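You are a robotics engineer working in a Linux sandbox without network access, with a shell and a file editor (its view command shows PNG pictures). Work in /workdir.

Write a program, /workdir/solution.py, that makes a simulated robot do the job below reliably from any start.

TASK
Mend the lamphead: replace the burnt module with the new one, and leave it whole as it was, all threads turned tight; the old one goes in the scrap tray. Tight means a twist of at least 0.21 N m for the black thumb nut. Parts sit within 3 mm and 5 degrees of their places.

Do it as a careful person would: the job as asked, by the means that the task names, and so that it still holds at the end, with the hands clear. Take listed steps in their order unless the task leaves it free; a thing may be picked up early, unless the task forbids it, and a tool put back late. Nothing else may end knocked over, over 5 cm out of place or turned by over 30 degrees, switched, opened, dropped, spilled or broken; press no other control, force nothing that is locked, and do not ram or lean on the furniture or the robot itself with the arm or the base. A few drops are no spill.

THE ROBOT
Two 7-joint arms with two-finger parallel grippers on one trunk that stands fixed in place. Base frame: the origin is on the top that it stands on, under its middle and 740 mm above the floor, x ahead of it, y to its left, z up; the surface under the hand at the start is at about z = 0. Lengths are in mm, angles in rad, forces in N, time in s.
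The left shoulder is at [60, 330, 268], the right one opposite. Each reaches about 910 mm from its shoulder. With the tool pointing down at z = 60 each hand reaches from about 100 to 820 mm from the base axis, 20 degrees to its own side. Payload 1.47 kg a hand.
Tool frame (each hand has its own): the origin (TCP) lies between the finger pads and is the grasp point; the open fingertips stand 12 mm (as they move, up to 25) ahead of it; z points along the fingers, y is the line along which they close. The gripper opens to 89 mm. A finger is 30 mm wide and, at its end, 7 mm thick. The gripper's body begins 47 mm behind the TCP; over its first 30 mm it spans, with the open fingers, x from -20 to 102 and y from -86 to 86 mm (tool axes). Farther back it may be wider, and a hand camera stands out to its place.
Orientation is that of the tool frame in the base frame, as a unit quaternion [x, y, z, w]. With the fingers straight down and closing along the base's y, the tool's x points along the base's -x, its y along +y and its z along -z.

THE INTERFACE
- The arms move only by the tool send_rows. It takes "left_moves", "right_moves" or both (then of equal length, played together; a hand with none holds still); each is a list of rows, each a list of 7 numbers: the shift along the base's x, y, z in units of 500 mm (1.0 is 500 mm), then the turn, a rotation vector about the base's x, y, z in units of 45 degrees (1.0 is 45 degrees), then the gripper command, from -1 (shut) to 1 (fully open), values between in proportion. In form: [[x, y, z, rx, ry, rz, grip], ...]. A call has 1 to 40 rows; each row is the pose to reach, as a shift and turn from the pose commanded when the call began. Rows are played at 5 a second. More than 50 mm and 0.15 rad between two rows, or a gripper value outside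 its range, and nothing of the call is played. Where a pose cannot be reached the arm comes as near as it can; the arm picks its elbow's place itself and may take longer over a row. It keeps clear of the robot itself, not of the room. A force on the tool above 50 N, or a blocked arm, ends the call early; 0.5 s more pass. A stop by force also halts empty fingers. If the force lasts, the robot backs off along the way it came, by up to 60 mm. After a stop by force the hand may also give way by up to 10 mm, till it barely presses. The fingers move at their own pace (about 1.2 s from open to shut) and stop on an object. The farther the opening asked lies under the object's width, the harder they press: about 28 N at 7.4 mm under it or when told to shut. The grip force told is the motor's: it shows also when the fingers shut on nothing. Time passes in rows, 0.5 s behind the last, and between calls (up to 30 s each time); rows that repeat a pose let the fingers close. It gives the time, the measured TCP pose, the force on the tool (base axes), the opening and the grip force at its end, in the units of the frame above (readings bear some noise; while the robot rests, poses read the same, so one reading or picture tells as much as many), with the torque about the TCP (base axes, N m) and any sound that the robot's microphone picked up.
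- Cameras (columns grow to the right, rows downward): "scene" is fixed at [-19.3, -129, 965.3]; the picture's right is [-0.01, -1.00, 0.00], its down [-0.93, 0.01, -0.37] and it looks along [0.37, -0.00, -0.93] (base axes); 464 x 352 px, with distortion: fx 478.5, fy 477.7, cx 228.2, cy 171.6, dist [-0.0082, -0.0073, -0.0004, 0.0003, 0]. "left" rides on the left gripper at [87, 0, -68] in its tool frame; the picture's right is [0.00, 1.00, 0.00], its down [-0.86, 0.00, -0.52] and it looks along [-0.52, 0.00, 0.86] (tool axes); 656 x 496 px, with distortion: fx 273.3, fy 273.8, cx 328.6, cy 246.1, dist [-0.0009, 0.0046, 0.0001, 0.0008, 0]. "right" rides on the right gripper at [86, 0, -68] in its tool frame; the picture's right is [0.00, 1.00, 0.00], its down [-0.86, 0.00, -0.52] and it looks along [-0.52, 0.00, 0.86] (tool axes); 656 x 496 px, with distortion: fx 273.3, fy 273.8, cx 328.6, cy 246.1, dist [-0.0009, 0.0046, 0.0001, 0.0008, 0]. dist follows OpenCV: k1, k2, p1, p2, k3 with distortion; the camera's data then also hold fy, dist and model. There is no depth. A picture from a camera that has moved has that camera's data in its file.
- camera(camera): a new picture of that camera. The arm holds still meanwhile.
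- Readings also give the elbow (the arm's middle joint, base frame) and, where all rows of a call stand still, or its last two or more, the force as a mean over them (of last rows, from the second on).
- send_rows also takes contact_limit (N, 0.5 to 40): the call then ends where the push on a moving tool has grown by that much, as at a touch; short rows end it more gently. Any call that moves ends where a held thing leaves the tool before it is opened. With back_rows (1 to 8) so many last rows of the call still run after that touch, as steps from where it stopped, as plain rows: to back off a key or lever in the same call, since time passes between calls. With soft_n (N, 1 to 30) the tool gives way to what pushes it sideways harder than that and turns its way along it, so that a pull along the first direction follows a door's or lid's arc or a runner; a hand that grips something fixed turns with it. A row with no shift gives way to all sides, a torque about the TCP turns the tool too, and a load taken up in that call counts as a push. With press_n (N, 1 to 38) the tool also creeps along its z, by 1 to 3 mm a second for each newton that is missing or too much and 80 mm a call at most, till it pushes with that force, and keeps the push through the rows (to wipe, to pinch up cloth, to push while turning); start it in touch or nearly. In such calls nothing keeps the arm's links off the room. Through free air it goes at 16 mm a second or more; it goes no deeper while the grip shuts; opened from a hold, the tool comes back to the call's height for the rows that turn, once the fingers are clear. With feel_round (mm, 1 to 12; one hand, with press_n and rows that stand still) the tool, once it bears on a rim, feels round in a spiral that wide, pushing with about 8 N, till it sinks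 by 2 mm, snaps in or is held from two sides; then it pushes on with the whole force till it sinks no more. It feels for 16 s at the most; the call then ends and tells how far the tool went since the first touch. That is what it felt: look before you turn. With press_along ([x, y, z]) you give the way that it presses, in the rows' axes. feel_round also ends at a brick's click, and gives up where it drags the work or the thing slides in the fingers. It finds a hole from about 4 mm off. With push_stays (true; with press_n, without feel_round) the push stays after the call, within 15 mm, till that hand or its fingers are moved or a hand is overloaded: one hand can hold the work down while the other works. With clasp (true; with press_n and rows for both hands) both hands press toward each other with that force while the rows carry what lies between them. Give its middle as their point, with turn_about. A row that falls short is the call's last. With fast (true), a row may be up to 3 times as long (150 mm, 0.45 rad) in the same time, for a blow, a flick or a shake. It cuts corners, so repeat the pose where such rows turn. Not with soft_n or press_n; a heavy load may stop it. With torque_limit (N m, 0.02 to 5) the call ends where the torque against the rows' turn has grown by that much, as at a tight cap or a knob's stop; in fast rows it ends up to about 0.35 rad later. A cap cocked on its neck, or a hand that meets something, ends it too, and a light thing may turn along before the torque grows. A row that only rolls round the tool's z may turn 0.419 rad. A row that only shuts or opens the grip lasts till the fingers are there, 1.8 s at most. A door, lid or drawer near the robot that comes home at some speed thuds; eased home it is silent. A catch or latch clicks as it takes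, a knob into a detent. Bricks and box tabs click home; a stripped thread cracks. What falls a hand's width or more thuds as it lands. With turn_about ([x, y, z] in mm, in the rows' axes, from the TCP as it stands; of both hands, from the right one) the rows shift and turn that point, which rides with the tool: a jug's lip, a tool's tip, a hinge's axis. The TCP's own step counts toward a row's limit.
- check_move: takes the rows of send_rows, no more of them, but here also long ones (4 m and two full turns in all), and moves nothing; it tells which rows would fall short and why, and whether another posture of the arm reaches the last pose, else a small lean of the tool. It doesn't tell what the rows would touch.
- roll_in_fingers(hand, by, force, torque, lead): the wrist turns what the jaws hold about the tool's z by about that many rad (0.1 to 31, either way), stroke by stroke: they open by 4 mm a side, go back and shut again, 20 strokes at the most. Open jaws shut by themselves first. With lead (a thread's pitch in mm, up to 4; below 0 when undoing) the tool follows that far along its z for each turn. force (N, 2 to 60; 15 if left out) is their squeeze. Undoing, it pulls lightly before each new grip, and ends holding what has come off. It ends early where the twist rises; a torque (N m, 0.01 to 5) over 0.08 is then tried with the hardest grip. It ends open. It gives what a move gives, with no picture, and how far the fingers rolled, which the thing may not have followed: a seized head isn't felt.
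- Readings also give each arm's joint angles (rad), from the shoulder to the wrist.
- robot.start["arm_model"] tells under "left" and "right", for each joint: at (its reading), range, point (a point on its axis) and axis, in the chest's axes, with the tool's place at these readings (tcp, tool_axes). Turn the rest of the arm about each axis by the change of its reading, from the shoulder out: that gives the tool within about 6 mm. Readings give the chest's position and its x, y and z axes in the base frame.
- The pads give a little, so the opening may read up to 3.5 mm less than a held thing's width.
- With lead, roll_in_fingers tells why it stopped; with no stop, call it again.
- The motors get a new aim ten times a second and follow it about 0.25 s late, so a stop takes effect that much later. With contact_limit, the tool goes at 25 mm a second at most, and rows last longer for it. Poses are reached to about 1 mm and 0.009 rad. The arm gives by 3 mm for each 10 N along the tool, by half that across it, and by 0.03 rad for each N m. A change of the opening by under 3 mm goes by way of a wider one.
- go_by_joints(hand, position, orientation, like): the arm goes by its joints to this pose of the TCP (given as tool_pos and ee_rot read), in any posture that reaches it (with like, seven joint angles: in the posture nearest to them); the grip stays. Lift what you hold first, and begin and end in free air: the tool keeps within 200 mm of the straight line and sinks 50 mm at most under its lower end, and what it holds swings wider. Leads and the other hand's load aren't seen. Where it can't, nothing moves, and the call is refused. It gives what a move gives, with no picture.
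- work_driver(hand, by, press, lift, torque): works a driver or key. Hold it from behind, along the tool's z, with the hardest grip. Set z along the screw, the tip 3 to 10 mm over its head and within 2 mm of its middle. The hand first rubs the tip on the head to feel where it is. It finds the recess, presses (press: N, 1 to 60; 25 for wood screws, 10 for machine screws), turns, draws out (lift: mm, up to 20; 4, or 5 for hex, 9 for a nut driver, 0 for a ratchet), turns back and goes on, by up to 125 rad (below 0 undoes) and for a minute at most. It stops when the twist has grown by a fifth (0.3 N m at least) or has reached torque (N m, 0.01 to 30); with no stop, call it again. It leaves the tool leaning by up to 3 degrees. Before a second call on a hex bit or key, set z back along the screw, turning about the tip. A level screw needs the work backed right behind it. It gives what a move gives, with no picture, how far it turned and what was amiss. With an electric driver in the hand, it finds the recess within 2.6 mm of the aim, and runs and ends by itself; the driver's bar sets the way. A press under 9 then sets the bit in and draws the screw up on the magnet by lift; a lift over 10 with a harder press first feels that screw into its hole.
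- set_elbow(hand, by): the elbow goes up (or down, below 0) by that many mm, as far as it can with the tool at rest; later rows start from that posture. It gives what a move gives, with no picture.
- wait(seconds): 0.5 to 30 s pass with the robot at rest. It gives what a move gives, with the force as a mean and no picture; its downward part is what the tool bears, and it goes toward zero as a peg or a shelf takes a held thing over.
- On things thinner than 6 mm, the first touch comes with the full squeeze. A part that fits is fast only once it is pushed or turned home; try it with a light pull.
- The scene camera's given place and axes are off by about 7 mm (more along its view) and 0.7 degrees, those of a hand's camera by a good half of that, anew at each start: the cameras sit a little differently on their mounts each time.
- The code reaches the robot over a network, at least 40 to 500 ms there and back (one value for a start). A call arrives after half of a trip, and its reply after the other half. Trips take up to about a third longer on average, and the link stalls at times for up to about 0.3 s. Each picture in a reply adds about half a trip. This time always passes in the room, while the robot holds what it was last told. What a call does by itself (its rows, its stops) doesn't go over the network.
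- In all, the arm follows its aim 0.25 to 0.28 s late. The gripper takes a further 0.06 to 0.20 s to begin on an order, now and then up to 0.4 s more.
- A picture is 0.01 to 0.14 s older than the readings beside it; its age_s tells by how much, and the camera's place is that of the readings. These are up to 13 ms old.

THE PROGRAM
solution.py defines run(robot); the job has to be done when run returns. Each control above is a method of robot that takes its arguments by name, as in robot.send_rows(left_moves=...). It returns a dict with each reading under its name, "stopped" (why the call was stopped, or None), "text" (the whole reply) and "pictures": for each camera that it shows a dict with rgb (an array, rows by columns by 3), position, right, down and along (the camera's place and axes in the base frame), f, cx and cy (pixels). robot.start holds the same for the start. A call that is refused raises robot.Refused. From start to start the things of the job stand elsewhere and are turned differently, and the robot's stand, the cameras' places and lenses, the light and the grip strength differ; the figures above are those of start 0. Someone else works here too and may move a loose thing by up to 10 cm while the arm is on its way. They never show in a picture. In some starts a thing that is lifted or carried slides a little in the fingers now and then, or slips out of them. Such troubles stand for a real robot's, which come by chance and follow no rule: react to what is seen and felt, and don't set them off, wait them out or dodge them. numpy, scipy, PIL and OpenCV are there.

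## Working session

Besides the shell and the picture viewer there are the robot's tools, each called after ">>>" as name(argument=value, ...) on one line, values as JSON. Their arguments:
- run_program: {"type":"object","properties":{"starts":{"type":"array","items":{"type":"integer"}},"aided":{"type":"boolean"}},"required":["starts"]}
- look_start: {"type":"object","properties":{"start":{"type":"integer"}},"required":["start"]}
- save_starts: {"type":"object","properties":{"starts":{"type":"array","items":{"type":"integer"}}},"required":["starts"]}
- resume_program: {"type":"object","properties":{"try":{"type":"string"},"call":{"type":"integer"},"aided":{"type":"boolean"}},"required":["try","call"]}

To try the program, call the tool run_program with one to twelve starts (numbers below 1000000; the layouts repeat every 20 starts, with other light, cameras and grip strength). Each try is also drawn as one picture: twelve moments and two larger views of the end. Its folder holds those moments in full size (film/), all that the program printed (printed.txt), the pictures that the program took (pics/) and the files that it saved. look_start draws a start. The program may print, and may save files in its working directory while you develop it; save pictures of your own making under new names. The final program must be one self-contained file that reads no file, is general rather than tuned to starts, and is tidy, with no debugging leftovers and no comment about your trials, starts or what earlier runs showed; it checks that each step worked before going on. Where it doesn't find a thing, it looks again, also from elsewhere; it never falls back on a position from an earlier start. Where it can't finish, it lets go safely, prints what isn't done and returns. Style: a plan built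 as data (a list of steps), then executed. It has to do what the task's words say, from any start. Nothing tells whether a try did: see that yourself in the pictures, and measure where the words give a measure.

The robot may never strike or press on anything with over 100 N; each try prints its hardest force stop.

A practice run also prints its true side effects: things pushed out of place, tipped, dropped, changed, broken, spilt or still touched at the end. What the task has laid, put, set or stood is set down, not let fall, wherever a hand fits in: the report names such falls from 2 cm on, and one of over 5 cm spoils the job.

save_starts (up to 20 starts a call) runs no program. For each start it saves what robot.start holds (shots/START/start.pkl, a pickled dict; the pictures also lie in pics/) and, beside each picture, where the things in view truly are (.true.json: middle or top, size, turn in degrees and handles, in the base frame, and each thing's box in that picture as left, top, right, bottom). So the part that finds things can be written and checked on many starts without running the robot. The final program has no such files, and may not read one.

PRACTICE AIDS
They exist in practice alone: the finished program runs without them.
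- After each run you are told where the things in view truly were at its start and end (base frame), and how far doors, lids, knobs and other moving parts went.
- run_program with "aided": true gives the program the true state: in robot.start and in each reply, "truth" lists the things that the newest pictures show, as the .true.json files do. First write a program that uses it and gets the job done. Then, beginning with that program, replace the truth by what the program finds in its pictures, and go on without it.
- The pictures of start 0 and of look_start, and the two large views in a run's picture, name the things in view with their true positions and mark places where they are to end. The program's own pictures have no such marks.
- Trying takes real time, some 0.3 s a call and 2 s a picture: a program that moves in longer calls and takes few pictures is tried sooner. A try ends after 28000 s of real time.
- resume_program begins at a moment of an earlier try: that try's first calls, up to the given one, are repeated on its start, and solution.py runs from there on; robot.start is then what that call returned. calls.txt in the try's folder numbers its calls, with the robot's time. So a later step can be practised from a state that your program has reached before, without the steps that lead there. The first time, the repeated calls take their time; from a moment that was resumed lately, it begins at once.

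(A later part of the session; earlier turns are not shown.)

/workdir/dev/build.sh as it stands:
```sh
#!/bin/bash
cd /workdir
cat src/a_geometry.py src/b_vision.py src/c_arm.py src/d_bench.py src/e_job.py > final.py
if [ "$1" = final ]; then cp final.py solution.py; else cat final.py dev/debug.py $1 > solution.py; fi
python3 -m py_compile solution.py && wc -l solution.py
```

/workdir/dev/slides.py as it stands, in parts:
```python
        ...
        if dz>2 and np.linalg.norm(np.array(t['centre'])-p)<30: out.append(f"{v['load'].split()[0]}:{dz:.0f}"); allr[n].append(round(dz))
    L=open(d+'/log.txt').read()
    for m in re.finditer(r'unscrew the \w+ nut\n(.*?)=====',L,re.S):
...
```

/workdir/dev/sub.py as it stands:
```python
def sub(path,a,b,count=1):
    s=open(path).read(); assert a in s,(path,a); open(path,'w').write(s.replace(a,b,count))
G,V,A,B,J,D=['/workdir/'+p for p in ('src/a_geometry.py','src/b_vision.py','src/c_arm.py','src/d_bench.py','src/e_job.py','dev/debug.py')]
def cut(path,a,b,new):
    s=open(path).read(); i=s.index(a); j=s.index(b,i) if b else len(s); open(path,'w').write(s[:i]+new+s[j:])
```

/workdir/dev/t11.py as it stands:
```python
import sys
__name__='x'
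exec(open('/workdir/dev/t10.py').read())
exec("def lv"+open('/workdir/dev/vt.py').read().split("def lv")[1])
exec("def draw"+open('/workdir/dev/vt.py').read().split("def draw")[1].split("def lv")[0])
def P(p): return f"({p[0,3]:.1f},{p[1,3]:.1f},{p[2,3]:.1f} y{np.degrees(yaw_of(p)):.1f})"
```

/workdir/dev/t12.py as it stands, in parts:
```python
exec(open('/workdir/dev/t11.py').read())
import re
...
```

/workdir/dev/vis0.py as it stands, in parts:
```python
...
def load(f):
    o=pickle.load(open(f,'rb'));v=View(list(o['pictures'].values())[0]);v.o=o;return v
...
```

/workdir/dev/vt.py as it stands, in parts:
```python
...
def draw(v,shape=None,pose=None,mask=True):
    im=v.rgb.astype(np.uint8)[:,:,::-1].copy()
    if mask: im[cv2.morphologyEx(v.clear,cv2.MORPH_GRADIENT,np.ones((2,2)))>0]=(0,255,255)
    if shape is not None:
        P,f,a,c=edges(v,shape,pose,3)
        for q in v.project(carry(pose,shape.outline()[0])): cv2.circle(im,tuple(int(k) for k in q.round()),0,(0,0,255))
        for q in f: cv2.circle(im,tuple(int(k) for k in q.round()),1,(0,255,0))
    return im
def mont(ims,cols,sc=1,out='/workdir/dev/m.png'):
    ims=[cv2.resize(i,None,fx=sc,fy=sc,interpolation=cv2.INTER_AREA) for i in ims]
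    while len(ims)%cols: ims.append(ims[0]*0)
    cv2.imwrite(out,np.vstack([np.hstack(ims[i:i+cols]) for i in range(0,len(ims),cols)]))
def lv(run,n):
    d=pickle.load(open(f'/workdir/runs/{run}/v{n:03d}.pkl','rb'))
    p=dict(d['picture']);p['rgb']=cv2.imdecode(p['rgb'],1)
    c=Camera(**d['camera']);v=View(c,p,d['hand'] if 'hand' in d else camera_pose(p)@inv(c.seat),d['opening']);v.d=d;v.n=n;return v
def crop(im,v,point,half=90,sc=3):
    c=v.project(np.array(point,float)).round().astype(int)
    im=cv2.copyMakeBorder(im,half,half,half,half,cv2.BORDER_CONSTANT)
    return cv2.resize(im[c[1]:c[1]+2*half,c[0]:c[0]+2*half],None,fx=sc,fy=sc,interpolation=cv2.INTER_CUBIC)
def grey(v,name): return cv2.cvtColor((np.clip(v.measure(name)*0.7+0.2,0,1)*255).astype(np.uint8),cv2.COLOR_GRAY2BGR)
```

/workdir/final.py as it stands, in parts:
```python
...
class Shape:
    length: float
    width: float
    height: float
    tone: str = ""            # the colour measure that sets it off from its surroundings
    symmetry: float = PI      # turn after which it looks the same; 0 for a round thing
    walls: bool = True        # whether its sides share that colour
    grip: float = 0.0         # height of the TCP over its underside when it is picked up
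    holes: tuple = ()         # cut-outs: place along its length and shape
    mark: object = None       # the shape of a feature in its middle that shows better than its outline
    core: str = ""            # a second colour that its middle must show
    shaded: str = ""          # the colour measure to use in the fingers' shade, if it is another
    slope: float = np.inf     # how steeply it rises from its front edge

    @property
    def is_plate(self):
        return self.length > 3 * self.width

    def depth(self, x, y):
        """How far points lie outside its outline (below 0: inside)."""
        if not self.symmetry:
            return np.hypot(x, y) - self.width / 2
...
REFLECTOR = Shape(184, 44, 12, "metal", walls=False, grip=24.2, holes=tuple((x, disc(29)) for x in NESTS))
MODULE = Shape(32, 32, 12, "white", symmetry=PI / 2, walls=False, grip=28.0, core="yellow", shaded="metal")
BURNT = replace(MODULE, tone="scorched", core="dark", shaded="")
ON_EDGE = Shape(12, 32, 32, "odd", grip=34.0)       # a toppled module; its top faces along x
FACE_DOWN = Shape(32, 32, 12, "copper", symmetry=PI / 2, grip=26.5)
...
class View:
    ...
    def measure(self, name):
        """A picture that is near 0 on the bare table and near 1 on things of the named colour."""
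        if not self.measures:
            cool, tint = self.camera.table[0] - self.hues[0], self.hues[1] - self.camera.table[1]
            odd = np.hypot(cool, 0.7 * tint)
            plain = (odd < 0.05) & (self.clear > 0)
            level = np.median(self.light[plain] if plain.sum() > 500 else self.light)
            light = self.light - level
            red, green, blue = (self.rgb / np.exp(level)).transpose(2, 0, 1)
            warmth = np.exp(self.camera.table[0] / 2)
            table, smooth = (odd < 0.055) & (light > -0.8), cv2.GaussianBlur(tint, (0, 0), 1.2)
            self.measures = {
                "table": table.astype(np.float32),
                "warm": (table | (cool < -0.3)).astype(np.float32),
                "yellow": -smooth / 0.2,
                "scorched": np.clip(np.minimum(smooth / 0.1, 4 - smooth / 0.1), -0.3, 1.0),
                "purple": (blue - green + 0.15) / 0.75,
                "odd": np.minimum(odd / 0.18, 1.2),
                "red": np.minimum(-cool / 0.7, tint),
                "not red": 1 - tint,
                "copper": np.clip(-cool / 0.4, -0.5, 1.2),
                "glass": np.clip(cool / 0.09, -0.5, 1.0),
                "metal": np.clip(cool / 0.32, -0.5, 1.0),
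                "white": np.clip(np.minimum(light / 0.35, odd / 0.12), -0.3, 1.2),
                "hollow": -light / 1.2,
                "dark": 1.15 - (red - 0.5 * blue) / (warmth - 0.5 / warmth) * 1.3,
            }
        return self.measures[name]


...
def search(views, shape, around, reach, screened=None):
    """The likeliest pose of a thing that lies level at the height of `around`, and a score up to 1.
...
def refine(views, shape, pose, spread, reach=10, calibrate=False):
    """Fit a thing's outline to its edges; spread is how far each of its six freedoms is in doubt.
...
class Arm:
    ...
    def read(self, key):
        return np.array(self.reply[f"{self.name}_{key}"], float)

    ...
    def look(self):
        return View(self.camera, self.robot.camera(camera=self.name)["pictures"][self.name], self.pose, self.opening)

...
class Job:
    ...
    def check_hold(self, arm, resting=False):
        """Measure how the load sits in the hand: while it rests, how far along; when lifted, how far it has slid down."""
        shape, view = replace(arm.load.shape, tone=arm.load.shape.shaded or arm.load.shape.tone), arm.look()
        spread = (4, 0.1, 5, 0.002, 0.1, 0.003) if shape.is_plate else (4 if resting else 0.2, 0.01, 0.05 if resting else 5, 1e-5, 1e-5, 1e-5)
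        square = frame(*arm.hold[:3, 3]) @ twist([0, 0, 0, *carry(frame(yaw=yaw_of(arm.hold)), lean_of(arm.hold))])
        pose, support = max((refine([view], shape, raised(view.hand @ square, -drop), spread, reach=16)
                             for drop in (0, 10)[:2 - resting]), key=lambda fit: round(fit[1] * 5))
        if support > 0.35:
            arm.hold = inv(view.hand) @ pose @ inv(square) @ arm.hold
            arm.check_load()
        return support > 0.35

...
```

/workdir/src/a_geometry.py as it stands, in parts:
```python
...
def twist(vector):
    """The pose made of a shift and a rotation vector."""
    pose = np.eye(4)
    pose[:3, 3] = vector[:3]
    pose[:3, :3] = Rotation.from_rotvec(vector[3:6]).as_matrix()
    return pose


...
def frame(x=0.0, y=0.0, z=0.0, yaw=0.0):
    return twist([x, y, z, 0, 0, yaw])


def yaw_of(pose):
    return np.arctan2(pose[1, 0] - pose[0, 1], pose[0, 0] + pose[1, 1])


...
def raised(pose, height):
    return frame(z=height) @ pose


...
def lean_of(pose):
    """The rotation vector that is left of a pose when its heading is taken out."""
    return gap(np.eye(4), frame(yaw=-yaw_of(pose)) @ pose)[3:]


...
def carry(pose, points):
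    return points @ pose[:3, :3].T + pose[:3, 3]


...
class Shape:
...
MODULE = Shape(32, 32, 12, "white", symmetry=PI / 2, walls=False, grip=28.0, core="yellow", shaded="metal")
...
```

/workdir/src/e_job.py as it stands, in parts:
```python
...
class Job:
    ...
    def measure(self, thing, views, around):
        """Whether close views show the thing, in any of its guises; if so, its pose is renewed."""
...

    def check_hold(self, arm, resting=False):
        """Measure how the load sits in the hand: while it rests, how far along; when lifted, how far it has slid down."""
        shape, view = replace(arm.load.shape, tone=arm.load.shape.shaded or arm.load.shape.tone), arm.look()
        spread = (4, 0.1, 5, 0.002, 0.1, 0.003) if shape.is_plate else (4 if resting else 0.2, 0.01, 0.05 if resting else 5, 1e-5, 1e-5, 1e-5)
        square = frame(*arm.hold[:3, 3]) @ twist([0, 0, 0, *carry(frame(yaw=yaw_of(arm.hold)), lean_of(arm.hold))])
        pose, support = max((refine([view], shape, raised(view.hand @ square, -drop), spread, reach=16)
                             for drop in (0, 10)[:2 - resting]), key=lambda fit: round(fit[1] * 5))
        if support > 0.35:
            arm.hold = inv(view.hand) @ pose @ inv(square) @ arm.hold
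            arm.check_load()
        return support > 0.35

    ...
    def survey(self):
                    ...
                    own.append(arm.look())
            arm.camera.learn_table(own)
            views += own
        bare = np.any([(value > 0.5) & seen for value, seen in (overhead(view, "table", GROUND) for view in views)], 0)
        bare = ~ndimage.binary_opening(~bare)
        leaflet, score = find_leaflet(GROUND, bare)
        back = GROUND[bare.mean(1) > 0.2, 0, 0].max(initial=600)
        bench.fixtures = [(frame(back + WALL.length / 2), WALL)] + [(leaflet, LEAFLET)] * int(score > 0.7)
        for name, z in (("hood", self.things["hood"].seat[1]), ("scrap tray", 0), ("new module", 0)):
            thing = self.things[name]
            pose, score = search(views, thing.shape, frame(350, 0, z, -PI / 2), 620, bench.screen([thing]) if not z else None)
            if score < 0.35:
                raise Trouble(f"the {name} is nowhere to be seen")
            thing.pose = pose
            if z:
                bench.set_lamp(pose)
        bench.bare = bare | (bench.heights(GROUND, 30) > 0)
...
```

View /workdir/dev/m.png

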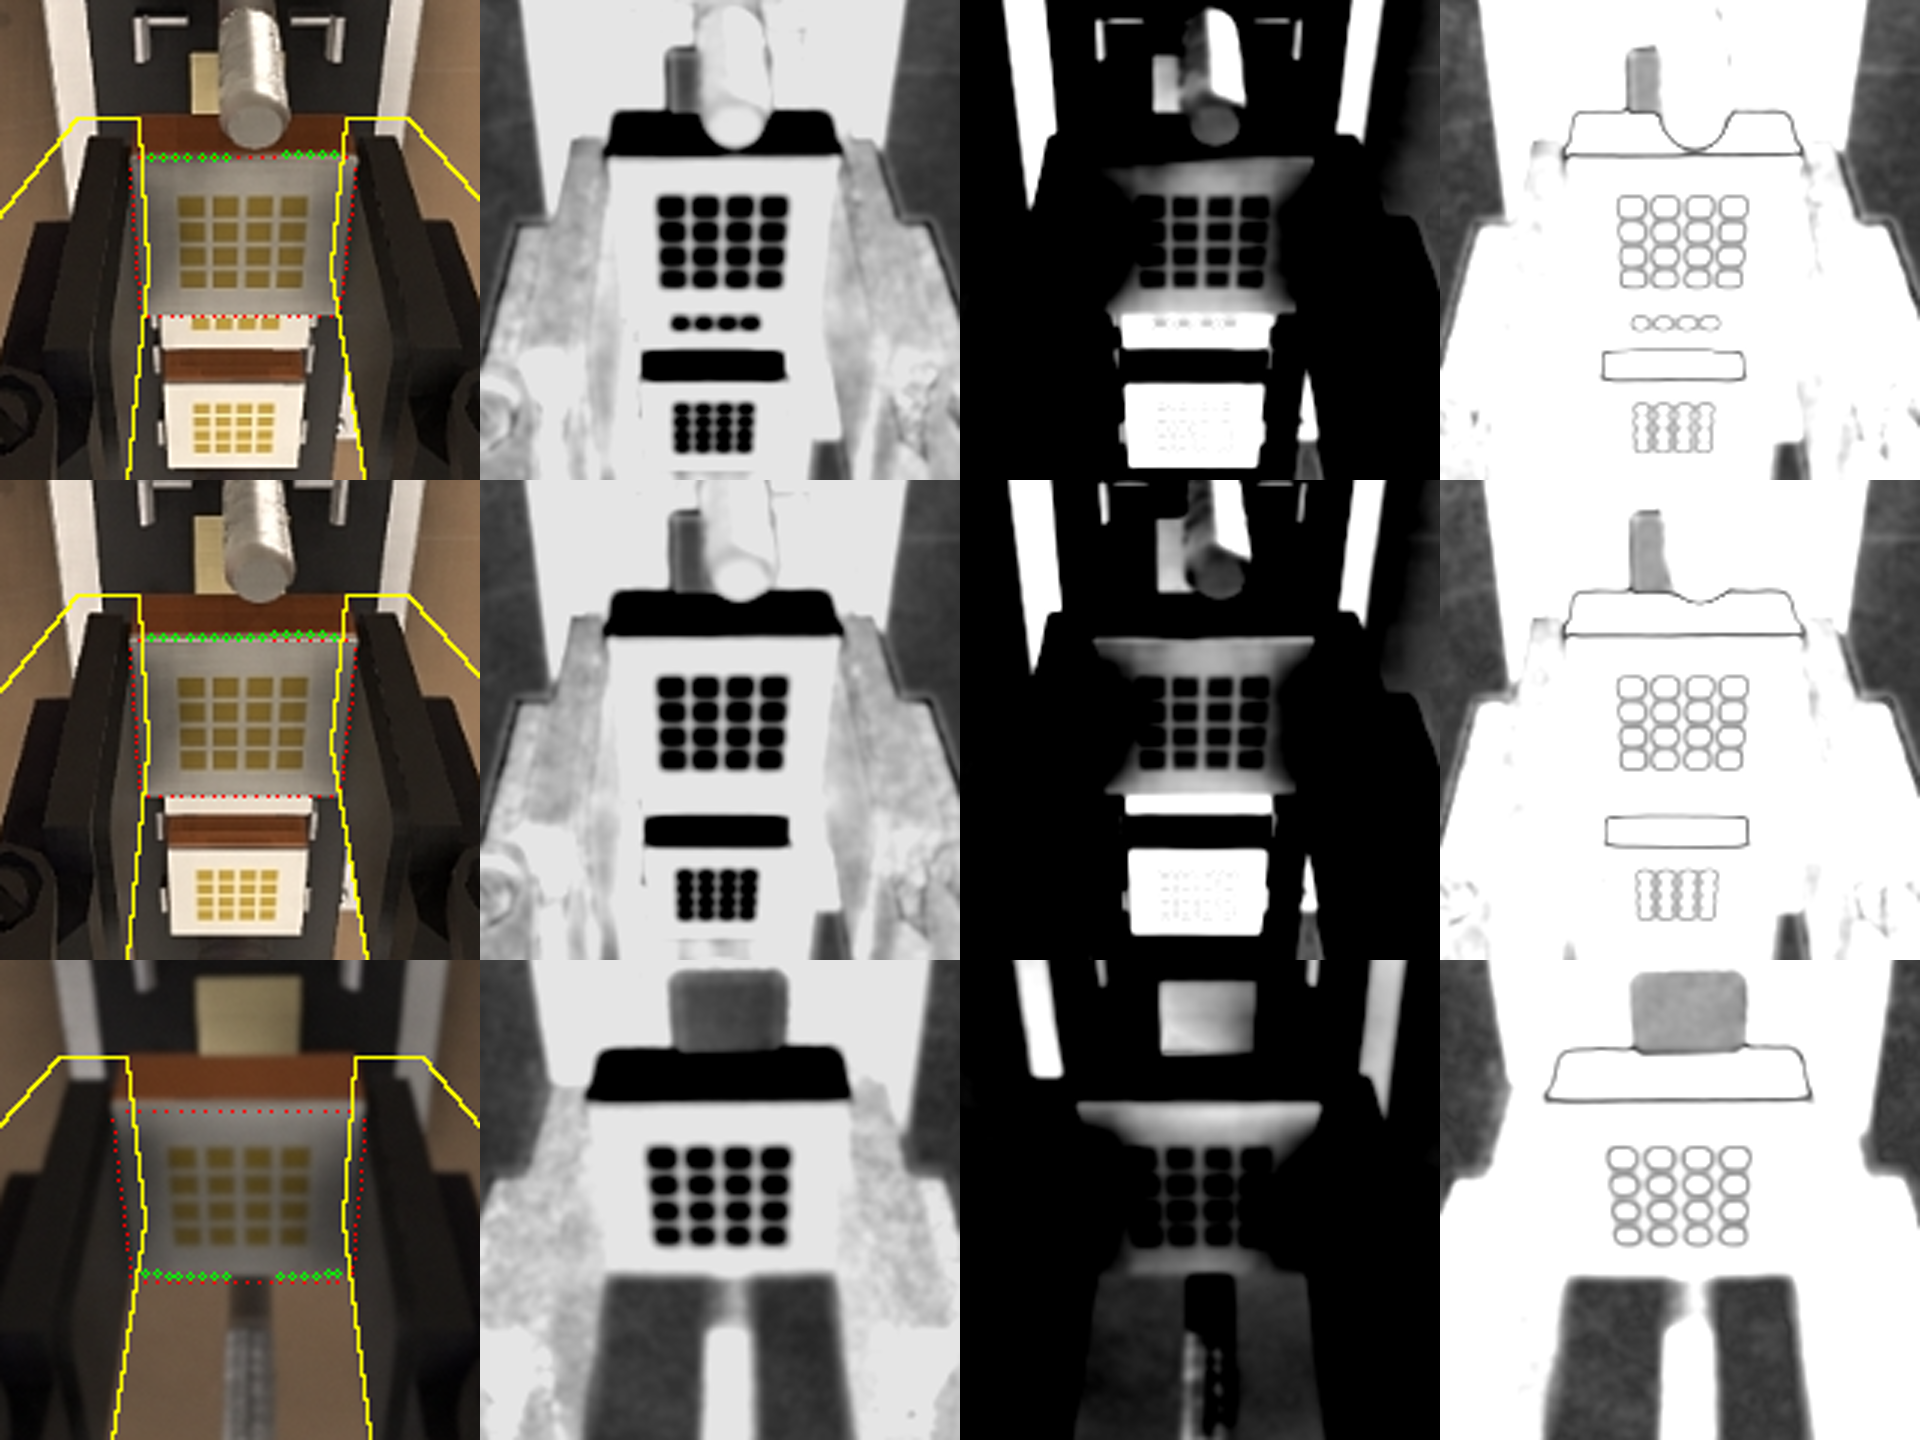

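```bash
cd /workdir; cat > /tmp/v2.py <<'EOF'
exec(open('/workdir/dev/t11.py').read())
import glob,re
rows=[]
def fit(v,shape,resting):
    hold=v.d['hold']
    spread=(4 if resting else 0.2, 0.01, 0.05 if resting else 5, 1e-5, 1e-5, 1e-5)
    square = frame(*hold[:3, 3]) @ twist([0, 0, 0, *carry(frame(yaw=yaw_of(hold)), lean_of(hold))])
    return max((refine([v], shape, raised(v.hand @ square, -drop), spread, reach=16) for drop in (0, 10)[:2 - resting]), key=lambda fit: round(fit[1] * 5))
for run in sorted(glob.glob('/workdir/runs/018*')+glob.glob('/workdir/runs/021*')+glob.glob('/workdir/runs/022*')):
    log=open(run+'/log.txt').read().split('\n')
    for i,l in enumerate(log):
        m=re.search(r'check_hold',l)
        if not m: continue
        n=int(re.search(r'view(\d+)',log[i-1]).group(1))
        d=pickle.load(open(f'{run}/v{n:03d}.pkl','rb'))
        if d['load']!='new module': continue
        v=lv(run.split('/')[-1],n); resting=v.hand[2,3]<35
        v.measure('yellow'); v.measures['field']=cv2.morphologyEx(np.clip(v.measures['yellow'],-0.3,1.0),cv2.MORPH_CLOSE,np.ones((7,7)))
        a=fit(v,replace(MODULE,tone='metal'),resting)
        out=f"{run[-11:]} v{n} r{int(resting)} old {P(a[0])} {a[1]:.2f}"
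        for w in (19.5,):
            b=fit(v,Shape(w,w,12,'field',walls=False),resting)
            out+=f" new {(b[0]-a[0])[:3,3].round(1)} {b[1]:.2f}"
        T=[t['centre'] for t in d['truth'] or [] if t['name']=='module' and np.hypot(*(np.array(t['centre'][:2])-v.hand[:2,3]))<15]
        if T: out+=f" err {(b[0][:3,3]+(0,0,6)-T[0]).round(1)}"
        print(out)
EOF
python3 /tmp/v2.py
```

```text
/018_start1 v33 r1 old (163.1,-252.5,0.0 y-159.3) 1.00 new [-0.4 -0.2 -0. ] 0.31 err [ 2.7  0.3 -0. ]
/018_start1 v36 r1 old (98.6,-115.9,0.0 y-89.8) 1.00 new [ 0.  -0.2 -0. ] 1.00 err [-0.4 -0.1  0. ]
/018_start1 v37 r0 old (201.1,-94.4,76.3 y-90.2) 1.00 new [ 0.  -0.   0.6] 1.00 err [0.1 0.6 0.9]
018_start10 v32 r1 old (359.8,-190.4,0.0 y-172.5) 1.00 new [-0.4 -0.1 -0. ] 1.00 err [ 0.4  0.5 -0. ]
018_start10 v33 r0 old (251.2,-142.0,75.0 y-90.3) 0.97 new [ 0.  -0.1  0.8] 1.00 err [ 0.2 -0.1  0.7]
018_start11 v33 r1 old (399.3,-84.0,-0.0 y24.8) 0.64 new [1.6 0.8 0. ] 0.34 err [1.9 0.7 0. ]
018_start11 v36 r1 old (360.6,-41.4,0.0 y-59.2) 1.00 new [ 0.2 -0.4 -0. ] 1.00 err [-0.2  0.2  0. ]
018_start11 v37 r0 old (250.6,-144.2,76.7 y-89.8) 1.00 new [-0.  -0.1  0.6] 1.00 err [0.6 0.7 0.3]
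018_start13 v32 r1 old (205.0,-163.4,0.0 y-151.1) 1.00 new [-0.6 -0.4 -0. ] 1.00 err [ 0.4  0.2 -0. ]
018_start13 v33 r0 old (300.0,-194.1,75.1 y-89.9) 1.00 new [-0.  -0.1  0.6] 1.00 err [0.  0.8 0.6]
018_start14 v32 r1 old (333.9,-300.4,0.0 y-157.2) 1.00 new [-0.5 -0.2 -0. ] 1.00 err [0.4 0.4 0. ]
018_start14 v33 r0 old (247.3,-197.6,75.6 y-90.2) 1.00 new [ 0.  -0.1  0.6] 1.00 err [0.3 0.4 0.2]
018_start15 v32 r1 old (390.2,-72.4,0.0 y-133.2) 1.00 new [-0.4 -0.4 -0. ] 1.00 err [-0.3  0.1 -0. ]
018_start15 v33 r0 old (299.6,-193.7,76.3 y-90.2) 1.00 new [-0.  -0.1  0.5] 1.00 err [-0.4  0.3  0.8]
018_start16 v32 r1 old (297.5,-300.9,0.0 y163.2) 1.00 new [-0.4  0.1 -0. ] 1.00 err [ 0.1  0.2 -0. ]
018_start16 v33 r0 old (247.2,-43.1,77.2 y-90.5) 1.00 new [-0.  -0.1  0.6] 1.00 err [ 0.2 -0.2  0.8]
018_start17 v32 r1 old (440.8,-283.8,0.0 y149.8) 1.00 new [-0.6  0.4 -0. ] 1.00 err [-0.8 -0.5 -0. ]
018_start17 v33 r0 old (299.5,-293.2,74.2 y90.2) 0.64 new [0.  0.1 1.2] 1.00 err [ 0.5 -1.1  0.3]
018_start18 v33 r1 old (284.0,-180.5,0.0 y142.4) 1.00 new [-0.4  0.3 -0. ] 1.00 err [-0.5 -0.2 -0. ]
018_start18 v34 r0 old (199.9,-93.6,76.1 y-90.2) 1.00 new [ 0.  -0.1  0.7] 1.00 err [-0.1  0.4  0.8]
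/018_start4 v32 r1 old (191.1,-178.4,0.0 y-139.1) 1.00 new [-0.3 -0.2 -0. ] 1.00 err [-0.2 -0.6 -0. ]
/018_start4 v33 r0 old (298.9,-244.1,75.6 y-90.2) 1.00 new [-0.  -0.1  0.5] 1.00 err [-0.1 -0.1  0.2]
/021_start5 v41 r1 old (259.3,-399.7,0.0 y-171.6) 1.00 new [-0.5 -0.1 -0. ] 1.00 err [-0.2  0.2 -0. ]
/021_start5 v46 r0 old (300.3,-323.6,11.4 y152.1) 1.00 new [-0.1  0.   0.6] 1.00 err [-0.8 -0.5  0. ]
/021_start5 v49 r1 old (299.2,-100.8,0.0 y-89.5) 1.00 new [ 0.  -0.4 -0. ] 1.00 err [ 0.2 -0.2  0. ]
/021_start5 v50 r0 old (202.6,-193.0,77.4 y-90.1) 1.00 new [-0.  -0.1  0.6] 1.00 err [-0.4 -0.1 -0. ]
022_start20 v33 r1 old (430.6,-311.2,0.0 y-160.7) 1.00 new [-0.5 -0.2 -0. ] 1.00
022_start20 v34 r0 old (300.8,-243.6,75.3 y-89.9) 1.00 new [-0.  -0.1  0.4] 1.00
022_start22 v34 r1 old (420.3,-227.2,0.0 y113.1) 1.00 new [-0.1  0.3 -0. ] 1.00
022_start22 v35 r0 old (250.4,54.8,80.9 y90.1) 0.48 new [-0.   0.  -6.3] 1.00
022_start22 v38 r1 old (142.6,80.8,0.0 y90.1) 1.00 new [-0.   0.5 -0. ] 1.00
022_start22 v39 r0 old (250.9,57.5,75.5 y90.1) 0.64 new [0. 0. 1.] 1.00
022_start23 v33 r1 old (240.2,-145.4,0.0 y121.2) 1.00 new [-0.2  0.4 -0. ] 1.00
022_start23 v34 r0 old (299.7,6.1,75.4 y90.2) 0.64 new [0.  0.  1.1] 1.00
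022_start25 v32 r1 old (260.1,-399.3,0.0 y-172.0) 1.00 new [-0.5 -0.1 -0. ] 1.00
022_start25 v33 r0 old (199.3,-195.4,77.0 y-90.5) 1.00 new [-0.  -0.1  0.6] 1.00
022_start25 v36 r1 old (298.8,-99.8,0.0 y-89.2) 1.00 new [ 0.  -0.6 -0. ] 1.00
022_start25 v37 r0 old (199.1,-193.4,75.3 y-90.2) 1.00 new [-0.  -0.1  0.7] 1.00
022_start26 v32 r1 old (438.4,-315.8,0.0 y56.7) 1.00 new [ 0.2  0.4 -0. ] 1.00
022_start26 v33 r0 old (250.2,-243.4,74.7 y90.0) 0.64 new [-0.  0.  1.] 1.00
022_start27 v34 r1 old (259.7,-263.0,0.0 y-157.2) 1.00 new [-0.6 -0.2 -0. ] 1.00
022_start27 v35 r0 old (200.0,-95.6,77.3 y-89.6) 1.00 new [ 0.  -0.   0.9] 1.00
022_start28 v38 r1 old (309.7,-171.6,0.0 y-142.7) 1.00 new [-0.4 -0.3 -0. ] 1.00
022_start28 v39 r0 old (200.0,-194.5,75.5 y-90.4) 1.00 new [ 0.  -0.1  0.7] 1.00
022_start28 v42 r1 old (360.3,-120.8,0.0 y-89.8) 1.00 new [ 0.  -0.5 -0. ] 1.00
022_start28 v43 r0 old (200.6,-192.8,76.0 y-89.8) 1.00 new [ 0.  -0.1  0.6] 1.00
022_start29 v33 r1 old (155.0,-205.0,-0.0 y-123.7) 1.00 new [-0.2 -0.3  0. ] 0.69
022_start29 v36 r1 old (398.5,-49.5,0.0 y-89.8) 1.00 new [ 0.  -0.4 -0. ] 1.00
022_start29 v37 r0 old (299.4,-242.9,74.1 y-89.8) 1.00 new [ 0.  -0.   0.6] 1.00
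022_start32 v32 r1 old (445.8,-295.0,0.0 y-112.2) 1.00 new [-0.2 -0.4 -0. ] 1.00
022_start32 v33 r0 old (300.3,-143.5,75.9 y-90.2) 1.00 new [ 0.  -0.   0.6] 1.00
022_start39 v31 r1 old (421.8,-393.1,0.0 y-141.9) 1.00 new [-0.4 -0.3 -0. ] 1.00
022_start39 v32 r0 old (299.9,-294.1,76.2 y-90.1) 1.00 new [-0.  -0.1  0.5] 1.00
```

```bash
cd /workdir; cat > /tmp/v3.py <<'EOF'
exec(open('/tmp/v2.py').read().split("for run in")[0])
ims=[]
for run,n in (('018_start1',33),('018_start11',33),('022_start29',33)):
    v=lv(run,n);v.measure('yellow'); v.measures['field']=cv2.morphologyEx(np.clip(v.measures['yellow'],-0.3,1.0),cv2.MORPH_CLOSE,np.ones((7,7)))
    sh=Shape(19.5,19.5,12.6,'field',walls=False)
    pose,s=fit(v,sh,True);print(s,P(pose),P(v.hand@v.d['hold']),np.degrees(lean_of(v.hand)))
    c=carry(pose,np.array([0,0,12.]))
    ims+=[crop(draw(v,sh,pose),v,c,60,3),crop(grey(v,'field'),v,c,60,3)]
mont(ims,6)
EOF
python3 /tmp/v3.py
```

```text
0.3103448275862069 (163.2,-252.5,-0.0 y-159.3) (162.1,-252.9,-0.0 y-69.3) [-7.14581372e-02  2.45980895e-01  8.30725883e-15]
0.3448275862068966 (400.3,-83.5,0.0 y24.8) (397.9,-84.7,-0.0 y-65.2) [4.92371799e-02 2.23742906e-01 1.56708350e-16]
0.6896551724137931 (155.1,-204.8,-0.0 y-123.7) (151.9,-209.6,-0.0 y-123.7) [-2.56045019e-01  7.09963828e-03 -1.28342189e-14]
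```

View /workdir/dev/m.png

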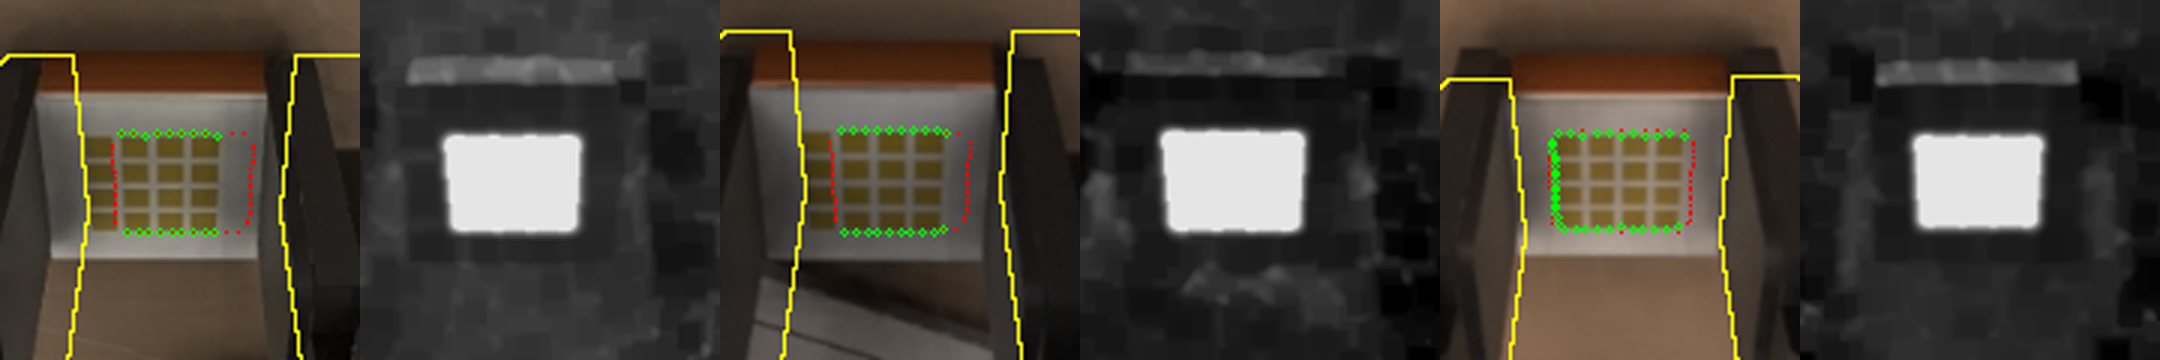

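```bash
cd /workdir; cat > /tmp/e5.py <<'EOF'
exec(open('/workdir/dev/sub.py').read())
sub(G,'''    shaded: str = ""          # the colour measure to use in the fingers' shade, if it is another
''','''    held_mark: object = None  # the same as mark, for when it is between the fingers
''')
sub(G,'''    mark: object = None       # the shape of a feature in its middle that shows better than its outline
    core: str = ""            # a second colour that its middle must show
    held_mark: object = None  # the same as mark, for when it is between the fingers
''','''    core: str = ""            # a second colour that its middle must show
    mark: object = None       # the shape of a feature in its middle that shows better than its outline
    held_mark: object = None  # one that does so only between the fingers
''')
sub(G,'''grip=28.0, core="yellow", shaded="metal")
BURNT = replace(MODULE, tone="scorched", core="dark", shaded="")''','''grip=28.0, core="yellow",
               held_mark=Shape(19.5, 19.5, 12.6, "diodes", walls=False))
BURNT = replace(MODULE, tone="scorched", core="dark", held_mark=None)''')
sub(V,'''                "yellow": -smooth / 0.2,
''','''                "yellow": -smooth / 0.2,
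                "diodes": cv2.morphologyEx(np.clip(-smooth / 0.2, -0.3, 1.0), cv2.MORPH_CLOSE, np.ones((7, 7))),
''')
sub(J,"shape, view = replace(arm.load.shape, tone=arm.load.shape.shaded or arm.load.shape.tone), arm.look()","shape, view = arm.load.shape.held_mark or arm.load.shape, arm.look()")
EOF
python3 /tmp/e5.py; dev/build.sh; grep -n "shaded" final.py; python3 -m pyflakes final.py 2>/dev/null | head
```

```text
1585 solution.py
```

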